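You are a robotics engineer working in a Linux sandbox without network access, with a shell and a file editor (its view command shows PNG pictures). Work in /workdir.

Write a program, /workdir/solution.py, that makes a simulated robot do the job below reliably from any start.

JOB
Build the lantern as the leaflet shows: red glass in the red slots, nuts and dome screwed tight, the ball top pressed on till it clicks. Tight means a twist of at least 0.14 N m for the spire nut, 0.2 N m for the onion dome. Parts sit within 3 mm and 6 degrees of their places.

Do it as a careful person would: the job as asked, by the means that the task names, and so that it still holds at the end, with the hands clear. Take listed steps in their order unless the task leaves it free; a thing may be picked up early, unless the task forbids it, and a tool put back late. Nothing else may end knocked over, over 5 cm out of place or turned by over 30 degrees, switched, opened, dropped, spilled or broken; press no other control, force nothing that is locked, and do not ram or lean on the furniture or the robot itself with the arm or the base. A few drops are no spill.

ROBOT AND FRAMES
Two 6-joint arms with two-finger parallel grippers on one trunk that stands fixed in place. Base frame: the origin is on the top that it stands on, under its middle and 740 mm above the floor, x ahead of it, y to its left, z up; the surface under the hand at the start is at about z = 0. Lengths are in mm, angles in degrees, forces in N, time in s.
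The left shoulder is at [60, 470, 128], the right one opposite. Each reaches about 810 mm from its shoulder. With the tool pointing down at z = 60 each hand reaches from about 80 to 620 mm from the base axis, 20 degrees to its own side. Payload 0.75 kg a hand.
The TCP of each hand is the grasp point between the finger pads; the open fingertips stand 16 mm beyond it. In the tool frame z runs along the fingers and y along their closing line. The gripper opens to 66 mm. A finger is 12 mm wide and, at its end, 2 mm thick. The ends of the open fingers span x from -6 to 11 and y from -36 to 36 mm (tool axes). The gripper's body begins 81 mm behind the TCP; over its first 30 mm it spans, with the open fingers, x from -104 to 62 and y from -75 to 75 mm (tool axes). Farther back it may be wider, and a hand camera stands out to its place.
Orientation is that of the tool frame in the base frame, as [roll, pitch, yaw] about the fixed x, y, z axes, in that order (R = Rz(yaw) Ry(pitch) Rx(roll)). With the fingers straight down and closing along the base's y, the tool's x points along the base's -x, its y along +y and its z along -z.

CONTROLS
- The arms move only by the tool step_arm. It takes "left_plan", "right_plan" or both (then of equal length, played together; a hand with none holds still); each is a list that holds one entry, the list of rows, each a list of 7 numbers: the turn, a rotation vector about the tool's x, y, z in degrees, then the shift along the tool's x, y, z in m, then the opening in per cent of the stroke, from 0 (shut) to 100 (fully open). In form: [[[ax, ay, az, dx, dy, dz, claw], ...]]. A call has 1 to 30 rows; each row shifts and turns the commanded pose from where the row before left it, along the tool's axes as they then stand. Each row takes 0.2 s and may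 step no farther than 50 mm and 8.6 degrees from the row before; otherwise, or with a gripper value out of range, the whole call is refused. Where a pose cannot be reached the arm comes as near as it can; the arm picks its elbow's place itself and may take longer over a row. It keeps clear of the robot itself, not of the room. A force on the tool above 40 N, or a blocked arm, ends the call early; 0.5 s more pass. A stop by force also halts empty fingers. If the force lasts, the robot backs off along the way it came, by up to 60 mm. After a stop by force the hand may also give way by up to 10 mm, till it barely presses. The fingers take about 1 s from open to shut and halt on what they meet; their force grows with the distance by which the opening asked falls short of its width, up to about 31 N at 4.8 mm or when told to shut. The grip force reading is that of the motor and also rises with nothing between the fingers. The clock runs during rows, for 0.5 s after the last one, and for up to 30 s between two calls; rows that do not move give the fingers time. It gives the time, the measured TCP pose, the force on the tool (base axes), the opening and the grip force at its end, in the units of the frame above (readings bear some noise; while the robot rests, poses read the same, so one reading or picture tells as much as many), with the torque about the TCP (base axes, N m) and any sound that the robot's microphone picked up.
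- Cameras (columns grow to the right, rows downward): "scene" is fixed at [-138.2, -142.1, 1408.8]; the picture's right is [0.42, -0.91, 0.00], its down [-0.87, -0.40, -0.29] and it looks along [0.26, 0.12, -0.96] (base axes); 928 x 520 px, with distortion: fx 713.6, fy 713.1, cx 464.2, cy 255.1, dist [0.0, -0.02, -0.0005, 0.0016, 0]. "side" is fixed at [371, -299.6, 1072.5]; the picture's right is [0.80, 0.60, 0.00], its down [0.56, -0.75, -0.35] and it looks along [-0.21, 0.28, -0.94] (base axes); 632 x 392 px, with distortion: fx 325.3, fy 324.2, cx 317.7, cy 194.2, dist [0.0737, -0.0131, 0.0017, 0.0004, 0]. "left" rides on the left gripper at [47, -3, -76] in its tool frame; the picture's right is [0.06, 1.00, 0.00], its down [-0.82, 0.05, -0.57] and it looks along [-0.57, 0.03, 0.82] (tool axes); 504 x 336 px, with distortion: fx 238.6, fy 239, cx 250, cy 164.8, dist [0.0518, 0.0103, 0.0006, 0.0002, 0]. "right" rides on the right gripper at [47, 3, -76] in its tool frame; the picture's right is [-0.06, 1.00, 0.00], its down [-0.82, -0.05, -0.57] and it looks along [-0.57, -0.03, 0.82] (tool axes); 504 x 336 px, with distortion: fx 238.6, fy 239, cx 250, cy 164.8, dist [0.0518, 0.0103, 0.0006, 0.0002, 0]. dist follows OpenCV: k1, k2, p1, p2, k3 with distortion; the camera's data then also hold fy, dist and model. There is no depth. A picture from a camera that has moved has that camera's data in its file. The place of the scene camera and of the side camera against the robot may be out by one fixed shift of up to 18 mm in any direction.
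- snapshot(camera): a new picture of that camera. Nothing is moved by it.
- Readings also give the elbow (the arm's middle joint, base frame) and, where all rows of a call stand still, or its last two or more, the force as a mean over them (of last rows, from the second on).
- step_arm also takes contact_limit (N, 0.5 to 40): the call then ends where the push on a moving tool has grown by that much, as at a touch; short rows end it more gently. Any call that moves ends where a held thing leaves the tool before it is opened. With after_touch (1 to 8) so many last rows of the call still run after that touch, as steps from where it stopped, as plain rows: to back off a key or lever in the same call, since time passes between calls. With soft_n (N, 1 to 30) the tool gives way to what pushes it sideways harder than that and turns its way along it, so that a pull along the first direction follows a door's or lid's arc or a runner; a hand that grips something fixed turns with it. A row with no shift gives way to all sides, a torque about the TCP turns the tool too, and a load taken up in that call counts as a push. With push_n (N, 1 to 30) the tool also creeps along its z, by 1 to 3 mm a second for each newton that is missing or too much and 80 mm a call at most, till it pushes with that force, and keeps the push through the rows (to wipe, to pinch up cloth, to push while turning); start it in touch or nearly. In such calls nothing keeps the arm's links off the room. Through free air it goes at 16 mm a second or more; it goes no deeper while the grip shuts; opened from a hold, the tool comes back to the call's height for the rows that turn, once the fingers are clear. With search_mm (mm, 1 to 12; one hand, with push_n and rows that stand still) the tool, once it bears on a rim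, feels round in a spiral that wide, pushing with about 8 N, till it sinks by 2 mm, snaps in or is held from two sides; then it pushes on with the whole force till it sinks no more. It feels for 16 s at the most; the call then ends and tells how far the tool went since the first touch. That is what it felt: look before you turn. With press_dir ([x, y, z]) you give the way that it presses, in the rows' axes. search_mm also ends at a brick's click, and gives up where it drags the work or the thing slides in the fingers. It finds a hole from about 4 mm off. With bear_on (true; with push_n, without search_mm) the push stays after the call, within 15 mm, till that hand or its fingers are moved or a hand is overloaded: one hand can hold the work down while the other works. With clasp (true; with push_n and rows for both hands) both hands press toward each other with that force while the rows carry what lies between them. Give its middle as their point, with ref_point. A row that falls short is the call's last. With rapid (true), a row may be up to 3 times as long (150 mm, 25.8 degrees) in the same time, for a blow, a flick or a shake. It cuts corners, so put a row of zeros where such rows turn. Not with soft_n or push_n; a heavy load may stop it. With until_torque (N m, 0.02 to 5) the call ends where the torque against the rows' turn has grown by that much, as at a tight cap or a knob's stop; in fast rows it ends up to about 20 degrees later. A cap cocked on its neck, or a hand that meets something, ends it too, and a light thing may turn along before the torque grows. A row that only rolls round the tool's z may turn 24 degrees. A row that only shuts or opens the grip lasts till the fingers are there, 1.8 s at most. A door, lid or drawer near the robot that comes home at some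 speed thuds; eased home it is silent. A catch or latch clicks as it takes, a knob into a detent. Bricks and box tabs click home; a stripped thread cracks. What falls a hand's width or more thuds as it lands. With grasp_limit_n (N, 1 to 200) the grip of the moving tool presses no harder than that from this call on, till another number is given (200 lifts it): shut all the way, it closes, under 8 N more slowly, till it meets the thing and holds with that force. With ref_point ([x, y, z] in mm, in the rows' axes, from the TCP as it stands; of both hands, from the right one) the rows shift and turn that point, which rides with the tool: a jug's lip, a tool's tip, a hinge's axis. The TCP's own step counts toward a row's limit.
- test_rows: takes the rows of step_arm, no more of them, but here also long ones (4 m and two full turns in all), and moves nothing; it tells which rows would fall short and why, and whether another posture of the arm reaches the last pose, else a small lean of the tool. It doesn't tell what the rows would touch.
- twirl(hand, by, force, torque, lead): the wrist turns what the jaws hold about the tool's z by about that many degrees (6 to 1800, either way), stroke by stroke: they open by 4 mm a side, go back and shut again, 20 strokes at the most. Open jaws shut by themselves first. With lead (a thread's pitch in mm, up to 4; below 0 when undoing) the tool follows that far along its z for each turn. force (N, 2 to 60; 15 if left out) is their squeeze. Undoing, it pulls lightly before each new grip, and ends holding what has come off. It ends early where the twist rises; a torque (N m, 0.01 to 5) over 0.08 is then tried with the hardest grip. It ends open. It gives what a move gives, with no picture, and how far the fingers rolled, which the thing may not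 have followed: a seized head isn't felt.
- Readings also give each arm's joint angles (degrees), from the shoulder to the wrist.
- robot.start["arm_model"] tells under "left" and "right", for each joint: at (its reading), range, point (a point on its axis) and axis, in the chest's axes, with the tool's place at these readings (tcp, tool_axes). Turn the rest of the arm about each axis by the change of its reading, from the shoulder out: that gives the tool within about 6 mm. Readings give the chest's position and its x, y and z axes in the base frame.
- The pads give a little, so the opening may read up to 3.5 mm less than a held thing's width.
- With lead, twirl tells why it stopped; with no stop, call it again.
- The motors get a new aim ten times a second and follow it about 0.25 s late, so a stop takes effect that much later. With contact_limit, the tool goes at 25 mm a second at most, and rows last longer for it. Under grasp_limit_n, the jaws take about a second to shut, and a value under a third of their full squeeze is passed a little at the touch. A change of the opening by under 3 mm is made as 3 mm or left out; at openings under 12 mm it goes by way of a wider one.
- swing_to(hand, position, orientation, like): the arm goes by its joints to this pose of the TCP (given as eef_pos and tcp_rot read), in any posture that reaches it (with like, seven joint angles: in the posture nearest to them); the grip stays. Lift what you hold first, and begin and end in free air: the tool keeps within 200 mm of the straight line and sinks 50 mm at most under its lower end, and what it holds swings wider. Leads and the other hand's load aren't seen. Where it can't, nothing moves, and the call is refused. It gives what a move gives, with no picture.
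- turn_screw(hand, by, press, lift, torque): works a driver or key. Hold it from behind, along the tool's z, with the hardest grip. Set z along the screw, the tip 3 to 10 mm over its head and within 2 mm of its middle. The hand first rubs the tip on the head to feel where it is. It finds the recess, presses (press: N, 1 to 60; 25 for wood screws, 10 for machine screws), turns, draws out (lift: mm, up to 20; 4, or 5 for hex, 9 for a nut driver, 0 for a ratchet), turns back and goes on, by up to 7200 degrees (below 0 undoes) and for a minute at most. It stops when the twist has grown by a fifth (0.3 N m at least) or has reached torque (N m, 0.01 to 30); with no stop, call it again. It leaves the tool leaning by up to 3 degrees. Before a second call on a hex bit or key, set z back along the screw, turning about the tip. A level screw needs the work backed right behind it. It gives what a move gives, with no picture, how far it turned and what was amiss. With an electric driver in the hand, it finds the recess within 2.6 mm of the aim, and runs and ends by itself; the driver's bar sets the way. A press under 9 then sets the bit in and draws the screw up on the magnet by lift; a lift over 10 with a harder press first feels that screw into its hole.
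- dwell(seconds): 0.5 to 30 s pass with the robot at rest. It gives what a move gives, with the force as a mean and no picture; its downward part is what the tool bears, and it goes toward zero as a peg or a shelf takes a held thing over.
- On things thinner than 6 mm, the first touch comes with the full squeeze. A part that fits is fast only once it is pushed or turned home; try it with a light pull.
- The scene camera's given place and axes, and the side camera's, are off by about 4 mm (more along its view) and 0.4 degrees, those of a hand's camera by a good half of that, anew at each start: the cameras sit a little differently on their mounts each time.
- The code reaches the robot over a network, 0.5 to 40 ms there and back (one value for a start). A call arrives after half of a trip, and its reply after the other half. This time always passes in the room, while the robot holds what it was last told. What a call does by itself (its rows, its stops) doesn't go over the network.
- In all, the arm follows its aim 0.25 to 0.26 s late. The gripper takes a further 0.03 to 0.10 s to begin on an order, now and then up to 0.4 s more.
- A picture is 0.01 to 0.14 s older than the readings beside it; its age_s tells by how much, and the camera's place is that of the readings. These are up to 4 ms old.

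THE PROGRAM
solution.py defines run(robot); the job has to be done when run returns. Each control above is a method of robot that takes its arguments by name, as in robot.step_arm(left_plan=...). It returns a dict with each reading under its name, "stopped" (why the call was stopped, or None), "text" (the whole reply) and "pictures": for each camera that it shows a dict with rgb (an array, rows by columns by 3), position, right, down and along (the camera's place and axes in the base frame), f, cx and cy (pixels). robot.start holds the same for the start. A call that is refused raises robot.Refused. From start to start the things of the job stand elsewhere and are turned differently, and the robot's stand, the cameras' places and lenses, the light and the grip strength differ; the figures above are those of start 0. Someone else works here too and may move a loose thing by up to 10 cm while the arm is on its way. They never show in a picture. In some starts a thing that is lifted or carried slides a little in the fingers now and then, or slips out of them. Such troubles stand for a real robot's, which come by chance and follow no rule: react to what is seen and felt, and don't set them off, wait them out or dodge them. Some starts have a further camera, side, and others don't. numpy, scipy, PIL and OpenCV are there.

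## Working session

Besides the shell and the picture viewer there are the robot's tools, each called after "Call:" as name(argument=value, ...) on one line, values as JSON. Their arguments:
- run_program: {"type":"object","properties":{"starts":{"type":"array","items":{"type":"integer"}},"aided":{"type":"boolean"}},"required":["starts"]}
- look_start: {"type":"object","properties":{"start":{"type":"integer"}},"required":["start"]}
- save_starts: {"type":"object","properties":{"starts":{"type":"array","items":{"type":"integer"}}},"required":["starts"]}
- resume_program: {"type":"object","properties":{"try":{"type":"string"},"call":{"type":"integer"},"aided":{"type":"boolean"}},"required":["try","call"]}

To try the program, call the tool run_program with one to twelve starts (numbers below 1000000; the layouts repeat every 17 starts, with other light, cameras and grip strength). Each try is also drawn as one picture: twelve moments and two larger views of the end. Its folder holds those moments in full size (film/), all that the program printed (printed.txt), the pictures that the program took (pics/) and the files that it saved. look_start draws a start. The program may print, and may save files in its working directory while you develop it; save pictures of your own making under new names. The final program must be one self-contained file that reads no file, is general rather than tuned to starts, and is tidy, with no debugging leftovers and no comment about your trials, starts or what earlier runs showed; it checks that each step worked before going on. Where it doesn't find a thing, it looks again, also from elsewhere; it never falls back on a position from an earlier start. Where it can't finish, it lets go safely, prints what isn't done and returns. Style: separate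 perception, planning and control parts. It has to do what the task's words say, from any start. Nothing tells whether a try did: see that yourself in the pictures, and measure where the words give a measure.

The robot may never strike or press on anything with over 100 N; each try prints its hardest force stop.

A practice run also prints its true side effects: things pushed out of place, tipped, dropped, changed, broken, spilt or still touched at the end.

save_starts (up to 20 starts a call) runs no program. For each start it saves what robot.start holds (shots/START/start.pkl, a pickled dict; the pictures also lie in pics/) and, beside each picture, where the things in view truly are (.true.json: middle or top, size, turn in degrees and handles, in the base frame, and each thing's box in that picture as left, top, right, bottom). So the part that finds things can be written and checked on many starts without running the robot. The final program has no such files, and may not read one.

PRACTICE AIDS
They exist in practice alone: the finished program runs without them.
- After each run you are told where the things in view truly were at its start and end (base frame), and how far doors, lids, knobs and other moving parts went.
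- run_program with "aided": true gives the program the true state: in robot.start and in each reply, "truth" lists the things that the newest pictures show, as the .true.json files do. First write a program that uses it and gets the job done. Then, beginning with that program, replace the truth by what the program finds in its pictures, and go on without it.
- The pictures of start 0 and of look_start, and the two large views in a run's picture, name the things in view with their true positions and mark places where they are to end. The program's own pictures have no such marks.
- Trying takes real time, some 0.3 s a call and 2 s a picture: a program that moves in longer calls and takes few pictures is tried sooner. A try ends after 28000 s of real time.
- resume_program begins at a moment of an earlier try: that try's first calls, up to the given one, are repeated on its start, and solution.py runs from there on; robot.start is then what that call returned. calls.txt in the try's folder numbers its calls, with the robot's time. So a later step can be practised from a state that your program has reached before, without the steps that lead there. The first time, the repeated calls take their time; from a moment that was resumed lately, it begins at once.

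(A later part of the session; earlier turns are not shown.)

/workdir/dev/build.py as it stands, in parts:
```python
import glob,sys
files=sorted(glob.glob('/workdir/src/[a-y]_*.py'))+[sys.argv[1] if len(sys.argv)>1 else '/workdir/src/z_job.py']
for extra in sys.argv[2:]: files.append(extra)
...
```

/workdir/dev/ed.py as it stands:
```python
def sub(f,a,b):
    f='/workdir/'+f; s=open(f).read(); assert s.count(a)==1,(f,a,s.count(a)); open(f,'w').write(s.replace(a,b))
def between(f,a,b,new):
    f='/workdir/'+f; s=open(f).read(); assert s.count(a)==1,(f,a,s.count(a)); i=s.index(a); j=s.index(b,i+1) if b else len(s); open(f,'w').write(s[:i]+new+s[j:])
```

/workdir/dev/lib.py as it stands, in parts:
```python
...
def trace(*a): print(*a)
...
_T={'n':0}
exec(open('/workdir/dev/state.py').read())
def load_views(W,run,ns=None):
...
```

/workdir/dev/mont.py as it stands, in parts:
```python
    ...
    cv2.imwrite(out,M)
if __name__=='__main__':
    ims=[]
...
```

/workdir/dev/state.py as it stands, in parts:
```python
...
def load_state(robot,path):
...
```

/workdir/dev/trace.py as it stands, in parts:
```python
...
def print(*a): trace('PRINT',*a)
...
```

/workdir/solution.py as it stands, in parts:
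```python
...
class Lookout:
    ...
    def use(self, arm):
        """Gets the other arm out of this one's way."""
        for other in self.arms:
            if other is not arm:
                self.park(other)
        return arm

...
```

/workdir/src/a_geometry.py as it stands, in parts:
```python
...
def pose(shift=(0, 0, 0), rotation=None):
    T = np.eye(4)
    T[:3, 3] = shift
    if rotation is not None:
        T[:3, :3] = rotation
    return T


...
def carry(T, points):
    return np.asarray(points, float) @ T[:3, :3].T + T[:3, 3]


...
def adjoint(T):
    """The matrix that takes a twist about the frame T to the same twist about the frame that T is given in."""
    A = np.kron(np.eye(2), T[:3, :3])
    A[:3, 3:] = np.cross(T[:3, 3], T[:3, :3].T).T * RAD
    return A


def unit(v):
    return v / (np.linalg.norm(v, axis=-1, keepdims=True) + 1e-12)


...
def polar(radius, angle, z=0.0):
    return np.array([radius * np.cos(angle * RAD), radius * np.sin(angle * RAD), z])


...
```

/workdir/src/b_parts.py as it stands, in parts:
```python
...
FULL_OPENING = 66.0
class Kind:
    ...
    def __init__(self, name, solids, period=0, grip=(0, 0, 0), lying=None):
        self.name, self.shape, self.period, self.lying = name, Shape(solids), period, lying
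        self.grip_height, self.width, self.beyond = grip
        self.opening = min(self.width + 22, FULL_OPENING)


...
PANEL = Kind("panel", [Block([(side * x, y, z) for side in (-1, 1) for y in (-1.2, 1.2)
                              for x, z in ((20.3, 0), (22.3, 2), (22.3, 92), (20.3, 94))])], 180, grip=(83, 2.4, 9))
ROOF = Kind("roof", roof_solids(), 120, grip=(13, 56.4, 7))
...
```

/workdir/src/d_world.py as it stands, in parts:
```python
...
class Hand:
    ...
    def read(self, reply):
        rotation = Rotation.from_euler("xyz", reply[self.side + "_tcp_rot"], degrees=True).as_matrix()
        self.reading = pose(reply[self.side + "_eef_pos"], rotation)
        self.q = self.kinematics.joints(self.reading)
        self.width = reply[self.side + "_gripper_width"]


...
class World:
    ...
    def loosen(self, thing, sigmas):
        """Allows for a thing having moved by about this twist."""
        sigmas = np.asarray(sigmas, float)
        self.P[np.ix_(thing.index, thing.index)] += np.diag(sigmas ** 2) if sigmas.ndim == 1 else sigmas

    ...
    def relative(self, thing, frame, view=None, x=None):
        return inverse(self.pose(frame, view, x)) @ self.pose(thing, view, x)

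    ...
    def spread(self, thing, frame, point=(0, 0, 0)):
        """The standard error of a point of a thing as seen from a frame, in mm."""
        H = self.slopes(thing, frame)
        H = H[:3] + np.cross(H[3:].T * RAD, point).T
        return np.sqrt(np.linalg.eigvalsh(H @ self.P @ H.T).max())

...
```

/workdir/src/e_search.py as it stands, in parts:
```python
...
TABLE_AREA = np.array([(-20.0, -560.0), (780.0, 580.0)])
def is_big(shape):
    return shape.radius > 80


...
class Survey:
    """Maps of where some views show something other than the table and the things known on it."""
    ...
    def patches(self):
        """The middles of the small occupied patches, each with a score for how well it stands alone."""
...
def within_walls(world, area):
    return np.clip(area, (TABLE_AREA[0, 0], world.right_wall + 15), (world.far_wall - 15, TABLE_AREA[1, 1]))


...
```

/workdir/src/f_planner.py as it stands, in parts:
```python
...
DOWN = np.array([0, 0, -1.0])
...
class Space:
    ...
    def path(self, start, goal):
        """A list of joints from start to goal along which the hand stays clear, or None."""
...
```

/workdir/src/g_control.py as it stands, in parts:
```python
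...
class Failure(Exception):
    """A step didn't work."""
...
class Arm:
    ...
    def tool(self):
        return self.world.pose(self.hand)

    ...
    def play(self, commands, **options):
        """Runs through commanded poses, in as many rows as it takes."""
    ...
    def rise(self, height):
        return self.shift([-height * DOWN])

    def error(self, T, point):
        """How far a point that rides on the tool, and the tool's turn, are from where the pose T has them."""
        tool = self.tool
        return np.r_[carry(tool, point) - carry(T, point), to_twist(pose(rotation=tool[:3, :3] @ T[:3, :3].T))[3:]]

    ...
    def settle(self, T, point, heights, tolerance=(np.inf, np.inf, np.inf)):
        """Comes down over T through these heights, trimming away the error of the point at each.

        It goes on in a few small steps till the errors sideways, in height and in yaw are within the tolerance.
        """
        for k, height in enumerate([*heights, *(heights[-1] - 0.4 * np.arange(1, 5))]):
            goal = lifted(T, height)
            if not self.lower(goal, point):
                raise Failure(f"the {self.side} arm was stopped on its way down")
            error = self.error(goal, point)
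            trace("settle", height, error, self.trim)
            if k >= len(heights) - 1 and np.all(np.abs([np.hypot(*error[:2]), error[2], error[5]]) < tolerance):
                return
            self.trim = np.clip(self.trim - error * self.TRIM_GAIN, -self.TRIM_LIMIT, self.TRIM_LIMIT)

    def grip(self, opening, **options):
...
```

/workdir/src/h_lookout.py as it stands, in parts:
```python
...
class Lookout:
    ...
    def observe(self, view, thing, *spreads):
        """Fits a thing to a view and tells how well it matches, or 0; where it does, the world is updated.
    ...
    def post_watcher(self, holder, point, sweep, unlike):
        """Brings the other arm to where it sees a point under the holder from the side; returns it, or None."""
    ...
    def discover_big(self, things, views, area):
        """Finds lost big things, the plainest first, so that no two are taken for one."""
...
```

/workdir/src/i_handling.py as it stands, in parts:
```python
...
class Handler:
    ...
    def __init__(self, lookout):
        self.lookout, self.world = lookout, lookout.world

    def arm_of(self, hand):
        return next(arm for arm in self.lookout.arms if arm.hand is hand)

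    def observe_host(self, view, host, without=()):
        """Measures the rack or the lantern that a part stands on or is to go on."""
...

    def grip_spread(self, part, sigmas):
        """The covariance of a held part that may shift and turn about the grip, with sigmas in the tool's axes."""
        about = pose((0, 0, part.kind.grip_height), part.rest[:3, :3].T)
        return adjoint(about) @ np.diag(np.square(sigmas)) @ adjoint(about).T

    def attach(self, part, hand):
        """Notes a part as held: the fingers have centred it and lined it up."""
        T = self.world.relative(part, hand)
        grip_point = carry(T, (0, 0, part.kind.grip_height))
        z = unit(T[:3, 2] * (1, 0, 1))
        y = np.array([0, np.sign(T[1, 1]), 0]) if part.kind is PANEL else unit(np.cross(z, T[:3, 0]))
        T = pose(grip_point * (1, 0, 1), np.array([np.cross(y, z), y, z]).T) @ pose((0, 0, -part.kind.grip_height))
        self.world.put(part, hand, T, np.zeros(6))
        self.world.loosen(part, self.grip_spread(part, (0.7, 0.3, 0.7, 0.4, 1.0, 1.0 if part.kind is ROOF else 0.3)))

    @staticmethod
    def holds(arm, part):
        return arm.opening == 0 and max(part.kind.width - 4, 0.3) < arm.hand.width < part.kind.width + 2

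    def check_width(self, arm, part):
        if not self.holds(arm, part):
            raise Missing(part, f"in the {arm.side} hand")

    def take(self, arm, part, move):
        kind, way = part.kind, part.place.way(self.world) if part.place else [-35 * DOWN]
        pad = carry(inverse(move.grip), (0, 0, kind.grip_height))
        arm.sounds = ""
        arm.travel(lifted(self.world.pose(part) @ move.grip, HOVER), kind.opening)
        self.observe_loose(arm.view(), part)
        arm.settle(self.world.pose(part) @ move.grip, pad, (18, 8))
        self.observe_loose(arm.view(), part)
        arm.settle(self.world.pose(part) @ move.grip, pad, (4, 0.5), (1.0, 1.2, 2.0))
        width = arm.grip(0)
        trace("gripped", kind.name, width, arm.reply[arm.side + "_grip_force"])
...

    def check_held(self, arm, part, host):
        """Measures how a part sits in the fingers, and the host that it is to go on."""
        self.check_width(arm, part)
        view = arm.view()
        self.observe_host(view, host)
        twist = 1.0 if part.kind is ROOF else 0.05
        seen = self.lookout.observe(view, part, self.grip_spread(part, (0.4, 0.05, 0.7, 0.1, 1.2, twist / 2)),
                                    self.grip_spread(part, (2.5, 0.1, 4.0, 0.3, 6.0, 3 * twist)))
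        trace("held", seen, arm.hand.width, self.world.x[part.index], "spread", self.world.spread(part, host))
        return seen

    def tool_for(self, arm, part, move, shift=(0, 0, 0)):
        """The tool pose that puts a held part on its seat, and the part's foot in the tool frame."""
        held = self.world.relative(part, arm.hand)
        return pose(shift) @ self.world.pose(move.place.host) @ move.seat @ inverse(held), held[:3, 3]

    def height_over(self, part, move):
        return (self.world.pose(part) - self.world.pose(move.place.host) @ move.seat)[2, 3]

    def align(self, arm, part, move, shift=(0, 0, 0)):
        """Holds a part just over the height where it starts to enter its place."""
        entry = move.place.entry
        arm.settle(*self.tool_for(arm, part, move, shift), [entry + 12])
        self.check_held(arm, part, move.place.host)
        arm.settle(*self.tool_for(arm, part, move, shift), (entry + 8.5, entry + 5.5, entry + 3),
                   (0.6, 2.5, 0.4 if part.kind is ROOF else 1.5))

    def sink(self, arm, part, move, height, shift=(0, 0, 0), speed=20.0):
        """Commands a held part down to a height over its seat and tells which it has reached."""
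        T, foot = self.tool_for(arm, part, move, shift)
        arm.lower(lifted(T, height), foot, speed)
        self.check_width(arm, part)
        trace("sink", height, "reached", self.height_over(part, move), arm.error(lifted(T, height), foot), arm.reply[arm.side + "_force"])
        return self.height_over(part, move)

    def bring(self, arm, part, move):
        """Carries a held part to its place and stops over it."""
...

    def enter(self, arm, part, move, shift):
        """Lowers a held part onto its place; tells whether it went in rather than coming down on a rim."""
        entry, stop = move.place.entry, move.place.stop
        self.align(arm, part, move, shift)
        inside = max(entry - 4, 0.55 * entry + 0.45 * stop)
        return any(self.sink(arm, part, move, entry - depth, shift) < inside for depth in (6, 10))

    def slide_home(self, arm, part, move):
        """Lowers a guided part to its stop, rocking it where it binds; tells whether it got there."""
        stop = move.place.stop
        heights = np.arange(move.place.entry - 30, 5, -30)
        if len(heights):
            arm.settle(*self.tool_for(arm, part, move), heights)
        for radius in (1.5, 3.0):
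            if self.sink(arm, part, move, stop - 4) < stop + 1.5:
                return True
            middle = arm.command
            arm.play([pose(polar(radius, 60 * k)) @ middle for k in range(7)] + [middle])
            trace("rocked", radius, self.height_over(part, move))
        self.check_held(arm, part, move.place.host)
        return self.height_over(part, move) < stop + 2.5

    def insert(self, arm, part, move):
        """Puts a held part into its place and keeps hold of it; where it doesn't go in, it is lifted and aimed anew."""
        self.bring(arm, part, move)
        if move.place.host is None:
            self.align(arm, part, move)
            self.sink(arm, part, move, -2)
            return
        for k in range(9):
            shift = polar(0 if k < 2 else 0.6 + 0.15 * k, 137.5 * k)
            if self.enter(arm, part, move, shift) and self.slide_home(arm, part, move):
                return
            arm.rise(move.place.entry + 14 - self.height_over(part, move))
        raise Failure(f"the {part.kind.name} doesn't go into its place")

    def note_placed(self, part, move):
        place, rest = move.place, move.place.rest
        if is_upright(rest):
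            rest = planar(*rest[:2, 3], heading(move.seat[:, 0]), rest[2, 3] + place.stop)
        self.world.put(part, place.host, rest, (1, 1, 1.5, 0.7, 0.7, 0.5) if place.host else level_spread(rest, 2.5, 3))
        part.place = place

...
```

```bash
cd /workdir && python3 - <<'E'
import sys; sys.path.insert(0,'/workdir/dev')
from ed import *
f='src/i_handling.py'
sub(f,'''        self.lookout, self.world = lookout, lookout.world

    def arm_of''','''        self.lookout, self.world = lookout, lookout.world
        self.watcher, self.watched_from = None, []

    def arm_of''')
sub(f,'''        self.world.loosen(part, self.grip_spread(part, (0.7, 0.3, 0.7, 0.4, 1.0, 1.0 if part.kind is ROOF else 0.3)))
''','''        self.world.loosen(part, self.grip_spread(part, (0.7, 0.3, 0.7, 0.5, 1.0, 0.3)))
''')
between(f,'    def grip_spread(','    def attach(','''    @staticmethod
    def grip_spread(part, sigmas):
        """The covariance of a held part that may shift and turn about the grip, with sigmas in the tool's axes.

        The pads leave a flat part less freedom than a round one, and the roof can turn between them.
        """
        freedom = {PANEL: (1, 1, 1, 0.3, 0.6, 1), ROOF: (1, 1, 1, 1, 1, 6)}.get(part.kind, 1)
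        about = adjoint(pose((0, 0, part.kind.grip_height), part.rest[:3, :3].T))
        return about @ np.diag(np.square(np.multiply(sigmas, freedom))) @ about.T

''')
between(f,'    def check_held(','    def tool_for(','''    def check_held(self, arm, part, host):
        """Measures how a part sits in the fingers, and the host that it is to go on."""
        self.check_width(arm, part)
        slides = [self.grip_spread(part, (0.4, 0.05, 0.7, 0.1, 1.2, 0.08)), self.grip_spread(part, (2.5, 0.1, 4, 0.3, 6, 0.4))]
        if self.watcher:
            view, afresh = self.watcher.view(), self.grip_spread(part, (0.4, 0.4, 0.4, 0.8, 0.8, 0))
            self.observe_host(view, host)
            if self.lookout.observe(view, part, *[slide + afresh for slide in slides]):
                slides = []
        view = arm.view()
        self.observe_host(view, host)
        seen = self.lookout.observe(view, part, *slides)
        trace("held", seen, arm.hand.width, self.world.x[part.index], "spread", self.world.spread(part, host))

    def watch(self, arm, part, place):
        """Has the other arm watch a part's entry, from a new side and across the way that the part can swing."""
        point, swing = carry(place.pose(self.world), (0, 0, place.entry + 8)), unit(np.cross(arm.tool[:3, 1], DOWN))
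        unlike = [point + swing - DOWN, point - swing - DOWN, *self.watched_from]
        self.watcher = self.lookout.post_watcher(arm, point, place.entry + 25, unlike)
        if self.watcher:
            self.watched_from.append(self.world.pose(self.watcher.hand.camera)[:3, 3])
        trace("watcher", self.watcher and self.watched_from[-1] - point, swing)

''')
between(f,'    def enter(','    def note_placed(','''    def enter(self, arm, part, move, shift):
        """Lowers a held part onto its place; tells whether it went in rather than coming down on a rim."""
        entry, stop = move.place.entry, move.place.stop
        self.align(arm, part, move, shift)
        inside = max(entry - 4, 0.55 * entry + 0.45 * stop)
        height = self.sink(arm, part, move, entry - 6, shift)
        if inside < height < (entry - 1.5 if part.kind.is_long else np.inf):
            height = self.sink(arm, part, move, entry - 10, shift)
        return height < inside

    def slide_home(self, arm, part, move):
        """Lowers a guided part to its stop, rocking it where it binds; tells whether it got there.

        Long parts fit loosely and settle the last bit by their weight.
        """
        stop, slack = move.place.stop, 0.4 * min(move.place.entry, 40) if part.kind.is_long else 1.5
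        heights = np.arange(move.place.entry - 26, 4, -18)
        for radius in (1.5, 3.0):
            heights = heights[heights < self.height_over(part, move)]
            T, _ = self.tool_for(arm, part, move)
            if not len(heights) or arm.settle(T, np.zeros(3), heights):
                self.sink(arm, part, move, stop - (2 if part.kind.is_long else 4))
            if self.height_over(part, move) < stop + slack:
                return True
            middle = arm.command
            arm.play([pose(polar(radius, 60 * k)) @ middle for k in range(7)] + [middle])
            trace("rocked", radius, self.height_over(part, move))
        self.check_held(arm, part, move.place.host)
        return self.height_over(part, move) < stop + slack + 1

    def insert(self, arm, part, move):
        """Puts a held part into its place and keeps hold of it; where it doesn't go in, it is lifted and aimed anew."""
        place, self.watcher, self.watched_from = move.place, None, []
        self.bring(arm, part, move)
        if place.host is None:
            self.align(arm, part, move)
            self.sink(arm, part, move, -2)
            return
        foot_unseen = abs(self.world.relative(part, arm.hand)[0, 3]) > 36
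        for k, radius in enumerate((0, 0, 1.2, 1.2, 0, 1.8, 1.8, 2.4, 2.4)):
            if k % 3 == 1 or (k == 0 and foot_unseen):
                self.watch(arm, part, place)
            across = (-1) ** k * place.pose(self.world)[:3, 1] if part.kind is PANEL else polar(1, 137.5 * k)
            if self.enter(arm, part, move, radius * across) and self.slide_home(arm, part, move):
                self.lookout.use(arm)
                return
            arm.rise(place.entry + 14 - self.height_over(part, move))
        raise Failure(f"the {part.kind.name} doesn't go into its place")

''')
sub('src/b_parts.py','''        self.opening = min(self.width + 22, FULL_OPENING)
''','''        self.opening, self.is_long = min(self.width + 22, FULL_OPENING), self.grip_height > 60
''')
sub('src/g_control.py','''        It goes on in a few small steps till the errors sideways, in height and in yaw are within the tolerance.
        """''','''        It goes on in a few small steps till the errors sideways, in height and in yaw are within the tolerance.
        Tells whether the way down was free.
        """''')
sub('src/g_control.py','''            if k >= len(heights) - 1 and np.all(np.abs([np.hypot(*error[:2]), error[2], error[5]]) < tolerance):
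                return
            self.trim = np.clip(self.trim - error * self.TRIM_GAIN, -self.TRIM_LIMIT, self.TRIM_LIMIT)
''','''            if error[2] > 8:
                return False
            if k >= len(heights) - 1 and np.all(np.abs([np.hypot(*error[:2]), error[2], error[5]]) < tolerance):
                break
            self.trim = np.clip(self.trim - error * self.TRIM_GAIN, -self.TRIM_LIMIT, self.TRIM_LIMIT)
        return True
''')
E
python3 dev/build.py src/z_job.py dev/state.py dev/trace.py && python3 dev/names.py; export OMP_NUM_THREADS=1 OPENBLAS_NUM_THREADS=1; cat > /tmp/t.py <<'E'
import sys,re; sys.path.insert(0,'/workdir/dev')
exec(open('/workdir/dev/lib.py').read()); exec(open('/workdir/src/z_job.py').read())
def upgrade(path):
    d=pickle.load(open(path,'rb')); idx=np.r_[0:9,15:30,36:len(d['x'])+12]; x=np.zeros(len(d['x'])+12); x[idx]=d['x']; P=np.zeros((len(x),)*2); P[np.ix_(idx,idx)]=d['P']; d['x'],d['P']=x,P
    out='/tmp/up/'+path.split('runs/')[1]; os.makedirs(os.path.dirname(out),exist_ok=True); pickle.dump(d,open(out,'wb')); return out
if __name__=='__main__':
  for s in (19,20,21,24):
    run=f'018_start{s}'
    L,_=load_state(None,upgrade(f'/workdir/runs/{run}/state_{"found" if s!=20 else "end"}.pkl')); W=L.world
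    V=load_views(W,run,range(0,64)); vs=list(V.values())
    for t in W.things[2:]:
        if t.parent is None: t.lost=True; t.rest=np.eye(4)
    t0=time.time(); area=within_walls(W,TABLE_AREA)
    L.discover_big([t for t in W.things if t.lost and is_big(t.kind.shape)],vs,area); print(time.time()-t0)
    print([(round(float(s),2),*p[:2].round().tolist()) for s,p in Survey(W,vs,area,2.5).patches()],time.time()-t0)
  import resource; print(resource.getrusage(0).ru_maxrss//1024)
E
python3 /tmp/t.py; cp /tmp/t.py dev/t28.py
```

```text
unused ['finger_solids', 'load_job']
unused methods []
big roof 0.9761879 [ 300. -296.]
sixth turn gain roof -0.6645246603326075
big column rack 0.97359985 [268. 244.]
big panel rack 0.89839786 [376. 244.]
8.054589986801147
[(0.98, 430.0, -399.0), (0.34, 152.0, -381.0), (0.9, 162.0, -349.0), (0.96, 384.0, -176.0), (0.96, 146.0, -109.0), (0.94, 395.0, -92.0), (0.96, 437.0, -18.0), (0.96, 447.0, 145.0), (0.68, 708.0, 236.0), (0.82, 217.0, 574.0), (0.57, 315.0, 572.0), (0.6, 284.0, 574.0), (0.29, 299.0, 574.0), (0.67, 341.0, 574.0), (0.28, 362.0, 574.0), (0.7, 382.0, 574.0), (0.91, 581.0, 575.0), (0.21, 406.0, 576.0)] 9.739027976989746
big column rack 0.9932644 [292. 228.]
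big roof 0.9616095 [ 276. -344.]
sixth turn gain roof 0.4688217853968537
big panel rack 0.80134803 [408. 248.]
8.03511929512024
[(0.94, 499.0, -276.0), (0.86, 135.0, -197.0), (0.97, 317.0, -199.0), (0.95, 455.0, -91.0), (0.95, 450.0, -27.0), (0.95, 405.0, 50.0), (0.95, 495.0, 129.0), (0.14, -19.0, 346.0), (0.59, 174.0, 518.0), (0.86, 293.0, 570.0), (0.91, 594.0, 574.0)] 9.665077686309814
big roof 0.9798202 [ 280. -296.]
sixth turn gain roof -0.6549798042536582
big column rack 0.9761634 [268. 244.]
big panel rack 0.8197599 [460. 188.]
8.086977005004883
[(0.97, 655.0, -387.0), (0.94, 471.0, -373.0), (0.95, 436.0, -310.0), (0.62, 714.0, -248.0), (0.95, 290.0, -164.0), (0.97, 411.0, -143.0), (0.96, 414.0, -58.0), (0.94, 474.0, -55.0), (0.36, 723.0, 168.0), (0.28, 170.0, 516.0)] 9.632460594177246
big roof 0.87328285 [ 148. -308.]
sixth turn gain roof 0.3986544502805952
big column rack 0.87264496 [208. 336.]
big panel rack 0.8590532 [392. 304.]
7.362235069274902
[(0.97, 394.0, -278.0), (0.95, 527.0, -253.0), (0.98, 316.0, -202.0), (0.58, 656.0, -214.0), (0.95, 394.0, -142.0), (0.95, 445.0, -121.0), (0.98, 421.0, -41.0), (0.95, 139.0, 43.0)] 8.903615951538086
244
```

```bash
cd /workdir; ls; wc -l src/*.py dev/*.py solution.py; free -m
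```

```text
dev
pics
runs
shots
solution.py
src
start0
   255 src/a_geometry.py
    99 src/b_parts.py
   192 src/c_tracker.py
   248 src/d_world.py
   189 src/e_search.py
   296 src/f_planner.py
   206 src/g_control.py
   254 src/h_lookout.py
   209 src/i_handling.py
   118 src/j_fastening.py
   203 src/z_job.py
    21 dev/an1.py
    22 dev/an2.py
    27 dev/ba0.py
     4 dev/build.py
     4 dev/ed.py
    24 dev/fake.py
    28 dev/kin0.py
    94 dev/lib.py
    15 dev/mont.py
    16 dev/names.py
    35 dev/state.py
    26 dev/t1.py
    12 dev/t10.py
    45 dev/t11.py
    17 dev/t12.py
    10 dev/t13.py
    15 dev/t14.py
     5 dev/t15.py
    26 dev/t16.py
     9 dev/t17.py
    13 dev/t18.py
    23 dev/t19.py
    14 dev/t2.py
    15 dev/t20.py
    13 dev/t21.py
    16 dev/t22.py
    15 dev/t23.py
    20 dev/t24.py
    12 dev/t25.py
    13 dev/t26.py
    13 dev/t27.py
    16 dev/t28.py
    33 dev/t3.py
     6 dev/t4.py
    30 dev/t5.py
    37 dev/t6.py
    11 dev/t7.py
    10 dev/t8.py
    10 dev/t9.py
    12 dev/top.py
    81 dev/trace.py
    45 dev/x1.py
    21 dev/x2.py
    40 dev/x3.py
    34 dev/x4.py
    34 dev/x5.py
    54 dev/x6.py
    17 dev/x7.py
    25 dev/xc.py
    18 dev/zoom.py
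  2395 solution.py
  5820 total
               total        used        free      shared  buff/cache   available
Mem:            3984         349        3513          13         344        3635
Swap:              0           0           0
```

```bash
cd /workdir; cat src/a_geometry.py src/b_parts.py
```

```text
"""Builds the candle lantern with two arms and their hand cameras.

Lengths are in mm and angles in degrees. A pose is a 4 x 4 matrix; a twist is a shift (3)
followed by a rotation vector (3).
"""
import copy
import itertools
from functools import cached_property, lru_cache

import cv2
import numpy as np
from scipy.spatial import ConvexHull, cKDTree
from scipy.spatial.transform import Rotation

RAD = np.pi / 180


# ======================================================================================
# Geometry
# ======================================================================================

def pose(shift=(0, 0, 0), rotation=None):
    T = np.eye(4)
    T[:3, 3] = shift
    if rotation is not None:
        T[:3, :3] = rotation
    return T


def turn(axis, angle):
    """The pose that turns about the axis 0 (x), 1 (y) or 2 (z)."""
    T = np.eye(4)
    i, j = (axis + 1) % 3, (axis + 2) % 3
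    T[i, i] = T[j, j] = np.cos(angle * RAD)
    T[j, i] = np.sin(angle * RAD)
    T[i, j] = -T[j, i]
    return T


def planar(x, y, yaw=0.0, z=0.0):
    return pose((x, y, z)) @ turn(2, yaw)


def inverse(T):
    return pose(-T[:3, :3].T @ T[:3, 3], T[:3, :3].T)


def carry(T, points):
    return np.asarray(points, float) @ T[:3, :3].T + T[:3, 3]


def from_twist(twist):
    return pose(twist[:3], cv2.Rodrigues(np.asarray(twist[3:], float) * RAD)[0])


def to_twist(T):
    return np.r_[T[:3, 3], Rotation.from_matrix(T[:3, :3]).as_rotvec(degrees=True)]


def adjoint(T):
    """The matrix that takes a twist about the frame T to the same twist about the frame that T is given in."""
    A = np.kron(np.eye(2), T[:3, :3])
    A[:3, 3:] = np.cross(T[:3, 3], T[:3, :3].T).T * RAD
    return A


def unit(v):
    return v / (np.linalg.norm(v, axis=-1, keepdims=True) + 1e-12)


def heading(v):
    return np.arctan2(v[1], v[0]) / RAD


def wrap(angle, period=360.0):
    return (angle + period / 2) % period - period / 2


def angle_between(a, b):
    return np.arccos(np.clip(unit(a) @ unit(b), -1, 1)) / RAD


def polar(radius, angle, z=0.0):
    return np.array([radius * np.cos(angle * RAD), radius * np.sin(angle * RAD), z])


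def lifted(T, height):
    return pose((0, 0, height)) @ T


class Block:
    """A convex solid with flat faces, given by its corners."""

    def __init__(self, corners, weight=1.0):
        self.corners = np.asarray(corners, float)
        self.weight = weight
        hull = ConvexHull(self.corners)
        self.planes = np.unique(hull.equations.round(5), axis=0)
        self.triangles = self.corners[hull.simplices]
        self.edges = []
        for face, neighbours in enumerate(hull.neighbors):
            for k, other in enumerate(neighbours):
                n1, n2 = hull.equations[face, :3], hull.equations[other, :3]
                if other > face and n1 @ n2 < 0.99:
                    a, b = self.corners[np.delete(hull.simplices[face], k)]
                    self.edges.append((a, b, n1, n2))

    def moved(self, T):
        return Block(carry(T, self.corners), self.weight)

    def surface(self, spacing):
        points = []
        for a, b, c in self.triangles:
            steps = np.linspace(0, 1, 2 + int(np.linalg.norm([b - a, c - b, a - c], axis=1).max() / spacing))
            u, v = np.meshgrid(steps, steps)
            points.append(a + np.outer(u[u + v < 1.001], b - a) + np.outer(v[u + v < 1.001], c - a))
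        return np.vstack(points)

    def edge_samples(self, eye, pitch):
        """Rows of point, tangent, outward direction and outline flag, for the edges seen from the eye."""
        rows = []
        for a, b, n1, n2 in self.edges:
            front1, front2 = n1 @ (eye - a) > 0, n2 @ (eye - a) > 0
            if front1 or front2:
                rows.append(line_samples(a, b, n1 + n2, front1 != front2, eye, pitch))
        return rows


class Lathe:
    """A turned solid about an upright axis; the profile (radius, z) runs up the outside."""

    def __init__(self, profile, at=(0, 0, 0), weight=1.0):
        self.profile = np.asarray(profile, float)
        self.at = np.asarray(at, float)
        self.weight = weight
        step = np.diff(self.profile, axis=0)
        self.normals = unit(np.c_[step[:, 1], -step[:, 0]])
        self.cones = np.array([[*self.at[:2], a[1] + self.at[2], b[1] + self.at[2], a[0], (b[0] - a[0]) / (b[1] - a[1])]
                               for a, b in zip(self.profile, self.profile[1:]) if b[1] > a[1]])

    def moved(self, T):
        return Lathe(self.profile, carry(T, self.at), self.weight)

    def surface(self, spacing):
        rings = [ring for a, b in zip(self.profile, self.profile[1:])
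                 for ring in np.linspace(a, b, 2 + int(np.linalg.norm(b - a) / spacing))]
        return self.at + [polar(r, angle, z) for r, z in rings
                          for angle in np.linspace(0, 360, 5 + int(2 * np.pi * r / spacing))]

    def edge_samples(self, eye, pitch):
        rows = []
        for x, y, z0, z1, r0, slope in self.cones:
            away = eye[:2] - (x, y)
            cosine = (r0 + slope * (eye[2] - z0)) / (np.hypot(*away) + 1e-9)
            for side in (-1, 1) if abs(cosine) < 1 else ():
                out = polar(1, heading(away) + side * np.arccos(cosine) / RAD)
                a, b = (x, y, z0) + r0 * out, (x, y, z1) + (r0 + slope * (z1 - z0)) * out
                rows.append(line_samples(a, b, out - (0, 0, slope), True, eye, pitch))
        for (r, z), n1, n2 in zip(self.profile[1:], self.normals, self.normals[1:]):
            centre = self.at + (0, 0, z)
            count = max(8, int(2 * np.pi * r / (pitch * np.linalg.norm(eye - centre))))
            angles = np.arange(count) * 2 * np.pi / count
            out = np.c_[np.cos(angles), np.sin(angles), np.zeros(count)]
            points = centre + r * out
            normals = [n[0] * out + (0, 0, n[1]) for n in (n1, n2)]
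            front1, front2 = [np.sum(n * (eye - points), axis=1) > 0 for n in normals]
            outline = front1 != front2
            tangents = np.c_[-out[:, 1], out[:, 0], out[:, 2]]
            rows.append(np.c_[points, tangents, normals[0] + normals[1], outline][outline | (front1 & (n1 @ n2 < 0.75))])
        return rows


def line_samples(a, b, outward, outline, eye, pitch):
    count = int(np.linalg.norm(unit(a - eye) - unit(b - eye)) / pitch + 0.6)
    points = a + (b - a) * ((np.arange(count) + 0.5) / max(count, 1))[:, None]
    return np.c_[points, np.tile([*unit(b - a), *outward, outline], (count, 1))]


def box(xs, ys, zs, weight=1.0):
    return Block(list(itertools.product(xs, ys, zs)), weight)


def hexagon(radius, zs, weight=1.0):
    return Block([polar(radius, 60 * k, z) for k in range(6) for z in zs], weight)


class Shape:
    """A rigid set of solids."""

    def __init__(self, solids):
        self.solids = list(solids)
        blocks = [s.planes for s in self.solids if isinstance(s, Block)]
        self.planes = np.vstack(blocks + [np.zeros((0, 4))])
        self.first_plane = np.cumsum([0] + [len(b) for b in blocks])[:-1]
        self.cones = np.vstack([s.cones for s in self.solids if isinstance(s, Lathe)] + [np.zeros((0, 6))])
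        corners = [s.corners for s in self.solids if isinstance(s, Block)]
        corners += [[(x + r, y + r, z1), (x - r, y - r, z0)]
                    for x, y, z0, z1, r0, k in self.cones for r in [max(r0, r0 + k * (z1 - z0))]]
        low, high = np.vstack(corners).min(axis=0), np.vstack(corners).max(axis=0)
        self.low, self.high = low, high
        self.centre, self.radius = (low + high) / 2, np.linalg.norm(high - low) / 2

    @cached_property
    def cloud(self):
        """Points spread over the surface."""
        spacing = np.clip((self.radius / 60) ** 2, 3, 20)
        points = np.vstack([solid.surface(spacing) for solid in self.solids])
        return points[np.unique((points / spacing).round(), axis=0, return_index=True)[1]]

    def contains(self, points):
        inside = np.zeros(len(points), bool)
        if len(self.planes):
            depths = points @ self.planes[:, :3].T + self.planes[:, 3]
            inside |= (np.maximum.reduceat(depths, self.first_plane, axis=1) <= 0).any(axis=1)
        for x, y, z0, z1, r0, slope in self.cones:
            z = points[:, 2]
            inside |= (z >= z0) & (z <= z1) & (np.hypot(points[:, 0] - x, points[:, 1] - y) <= r0 + slope * (z - z0))
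        return inside

    def hit(self, eye, ends, reach=1.0, shrink=0.0):
        """Which of the rays from the eye through the ends meet a solid within reach times their length."""
        result, rays = np.zeros(len(ends), bool), ends - eye + 1e-9
        lengths, to_centre = np.sqrt(np.einsum("ij,ij->i", rays, rays)), self.centre - eye
        along = np.clip(rays @ to_centre / lengths, 0, reach * lengths)
        gaps = to_centre @ to_centre - along * (2 * rays @ to_centre / lengths - along)
        near = np.flatnonzero(gaps < (self.radius - min(shrink, 0)) ** 2)
        for first in range(0, len(near), 1000):
            result[near[first:first + 1000]] = self.meets(eye, rays[near[first:first + 1000]], reach, shrink)
        return result

    def meets(self, eye, d, reach, shrink):
        met = np.zeros(len(d), bool)
        if len(self.planes):
            rate = d @ self.planes[:, :3].T
            t = -(self.planes[:, :3] @ eye + self.planes[:, 3] + shrink) / rate
            enter = np.maximum.reduceat(np.where(rate < 0, t, 0), self.first_plane, axis=1)
            leave = np.minimum.reduceat(np.where(rate > 0, t, reach), self.first_plane, axis=1)
            met |= (np.maximum(enter, 0) < np.minimum(leave, reach)).any(axis=1)
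        if len(self.cones):
            x, y, z0, z1, r0, slope = self.cones.T
            dx, dy, dz = d.T[:, :, None]
            ta, tb = (z0 + shrink / 4 - eye[2]) / dz, (z1 - shrink / 4 - eye[2]) / dz
            enter, leave = np.maximum(np.minimum(ta, tb), 0), np.minimum(np.maximum(ta, tb), reach)
            ox, oy, r = eye[0] - x, eye[1] - y, r0 - shrink + slope * (eye[2] - z0)
            a = dx * dx + dy * dy - (slope * dz) ** 2
            b = ox * dx + oy * dy - r * slope * dz
            c = ox * ox + oy * oy - r * r
            nearest = np.clip(-b / np.maximum(a, 1e-9), enter, np.maximum(enter, leave))
            met |= ((enter < leave) & ((a * nearest + 2 * b) * nearest + c < 0)).any(axis=1)
        return met

    def edge_samples(self, eye, pitch):
        rows = [np.c_[r, np.full(len(r), s.weight)] for s in self.solids if s.weight for r in s.edge_samples(eye, pitch)]
        return np.vstack(rows + [np.zeros((0, 11))])


# ======================================================================================
# The kit and the gripper
# ======================================================================================

PLATE_TOP, SLOT_TOP, COLUMN_TOP, ROOF_TOP = 16.0, 26.0, 112.0, 116.0
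LONG_ROD, SHORT_ROD = 125.6, 91.4
DRUM_TOP, DOME_SEAT, NECK_TOP = 20.4, 23.0, 29.4
SHOULDER, SPIKE_TOP = 47.8, 55.6
ROD_CIRCLE = 62.25
SLOT_CIRCLE = ROD_CIRCLE * np.cos(30 * RAD)
RACK_TOP, RACK_PITCH, PEG = 12.0, 50.0, 20.0
FULL_OPENING = 66.0


class Kind:
    """A kind of thing.

    grip: the height on its axis at which the pads cross it, its width there, and how far the fingertips go beyond.
    period: the turn about its axis after which it looks the same; 0 for a round thing.
    lying: the height of its axis when it lies on its side.
    """

    def __init__(self, name, solids, period=0, grip=(0, 0, 0), lying=None):
        self.name, self.shape, self.period, self.lying = name, Shape(solids), period, lying
        self.grip_height, self.width, self.beyond = grip
        self.opening, self.is_long = min(self.width + 22, FULL_OPENING), self.grip_height > 60


def rod_place(k, z=0.0):
    """The place of a rod on the base; the even ones are long."""
    return turn(2, 60 * k) @ pose((ROD_CIRCLE, 0, z))


def slot_place(k):
    return turn(2, 60 * k + 30) @ planar(SLOT_CIRCLE, 0, 90, PLATE_TOP)


def rack_place(k, yaw=0.0):
    return planar(RACK_PITCH * (k - 2.5), 0, yaw, RACK_TOP)


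def slot_walls(T, gap):
    return [box((-20, 20), (side * gap, side * 4), (0, SLOT_TOP - PLATE_TOP), 0.6).moved(T) for side in (-1, 1)]


def base_solids():
    solids = [hexagon(85.6, (0, 8.5)), hexagon(80, (8.5, PLATE_TOP)),
              Lathe([(0, 16), (4.3, 16), (4.3, 21), (0, 21)], weight=0.2)]
    for k in range(6):
        top = SHORT_ROD if k % 2 else LONG_ROD
        solids.append(Lathe([(0, 16), (2.65, 16), (2.65, top - 0.7), (2, top), (0, top)]).moved(rod_place(k)))
        solids += slot_walls(slot_place(k), 2.4)
    return solids


def roof_solids():
    holes = [Lathe([(3.51, 3.99), (3.51, 4), (3.5, 4), (3.5, 0)]).moved(rod_place(k)) for k in (0, 2, 4)]
    return [hexagon(80.2, (0, 4)), Lathe([(0, 4), (27.8, 4), (27.8, DRUM_TOP), (0, DRUM_TOP)]),
            Lathe([(25.3, DRUM_TOP), (25.3, NECK_TOP), (0, NECK_TOP)], weight=0),
            Lathe([(23.11, NECK_TOP - 0.01), (23.11, NECK_TOP), (23.1, NECK_TOP), (23.1, 0)])] + holes


BASE = Kind("base", base_solids(), 120)
LEAFLET = Kind("leaflet", [Block([(x, y, z) for x, z in ((-85, 0), (85, 0), (70, 270)) for y in (-210, 210)])], 360)
COLUMN_RACK = Kind("column rack", [box((-150, 150), (-26, 26), (0, RACK_TOP))]
                   + [Lathe([(0, 0), (2.4, 0), (2.4, PEG), (0, PEG)], weight=0).moved(rack_place(k)) for k in range(6)], 180)
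PANEL_RACK = Kind("panel rack", [box((-151, 151), (-34.5, 34.5), (0, RACK_TOP))]
                  + [wall for k in range(6) for wall in slot_walls(rack_place(k, 60), 2.9)], 180)
SOCKET = Kind("socket", [Lathe([(0, 0), (18, 0), (18, 2.8), (15.4, 7.6), (15.4, 27.5), (12.4, 27.5), (12.4, 12)])],
              grip=(23, 30.6, 6))
CANDLE = Kind("candle", [Lathe([(0, 0), (10.9, 0), (10.9, 48), (0, 48)])], grip=(39, 22, 7), lying=10.9)
COLUMN = Kind("column", [Lathe([(0, 0), (8, 0), (8, 5.4), (6, 7.4), (6, 42.5), (8, 49), (6, 55.5), (6, 86), (8, 88),
                                (8, 96), (4.4, 96), (3.1, 94.5), (3.1, 86)])], grip=(91, 16, 7), lying=8)
PANEL = Kind("panel", [Block([(side * x, y, z) for side in (-1, 1) for y in (-1.2, 1.2)
                              for x, z in ((20.3, 0), (22.3, 2), (22.3, 92), (20.3, 94))])], 180, grip=(83, 2.4, 9))
ROOF = Kind("roof", roof_solids(), 120, grip=(13, 56.4, 7))
NUT = Kind("nut", [Lathe([(0, 0), (9.5, 0), (9.5, 12), (4.3, 15.6), (5.8, 17.6), (6.55, 20.4), (5.7, 23.3), (0.5, 27),
                          (0, 27)])], grip=(8, 19, 5), lying=9.5)
DOME = Kind("dome", [Lathe([(0, 0), (29.3, 0), (29.3, 8.6), (29.9, 14), (28.7, 20.1), (25.1, 27), (17.3, 34), (10.1, 40.8),
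                            (7, SHOULDER), (2.1, SHOULDER), (2.1, SPIKE_TOP), (0, SPIKE_TOP)])], grip=(12, 59, 8))
BALL = Kind("ball", [Lathe([(0, 0), (6.8, 0)] + [(10 * np.cos(a * RAD), 12 + 10 * np.sin(a * RAD))
                                                 for a in range(-45, 91, 15)])], grip=(12, 20, 7))

FINGERTIP, PAD_MIDDLE = 16.0, 3.0


def finger_solids(side):
    """One finger with the gripper shut, in the tool frame."""
    blade = [(x, y, FINGERTIP) for x in (-2, 8) for y in (0, 2)] + [(x, y, -50) for x in (-23, 20) for y in (3, 36)]
    knuckle = itertools.product((-23, 32), (2, 30), (-81, -52))
    return [Block(np.array(list(points)) * (1, side, 1), weight) for points, weight in ((blade, 1), (knuckle, 0))]


FINGERS = {side: Shape(finger_solids(side)) for side in (-1, 1)}
HAND_BODY = Shape([box((-25, 35), (-75, 75), (-111, -81)), box((30, 63), (-22, 22), (-111, -70)),
                   box((-109, -25), (-23, 23), (-130, -94)), box((-40, 45), (-38, 38), (-220, -104))])
POLE = Shape([Lathe([(0, 0), (54, 0), (54, 50), (32, 70), (32, 600), (0, 600)])])
ARM_FOOT = Shape([Lathe([(0, 0), (108, 0), (108, 22), (70, 24), (70, 170), (0, 170)])])
```

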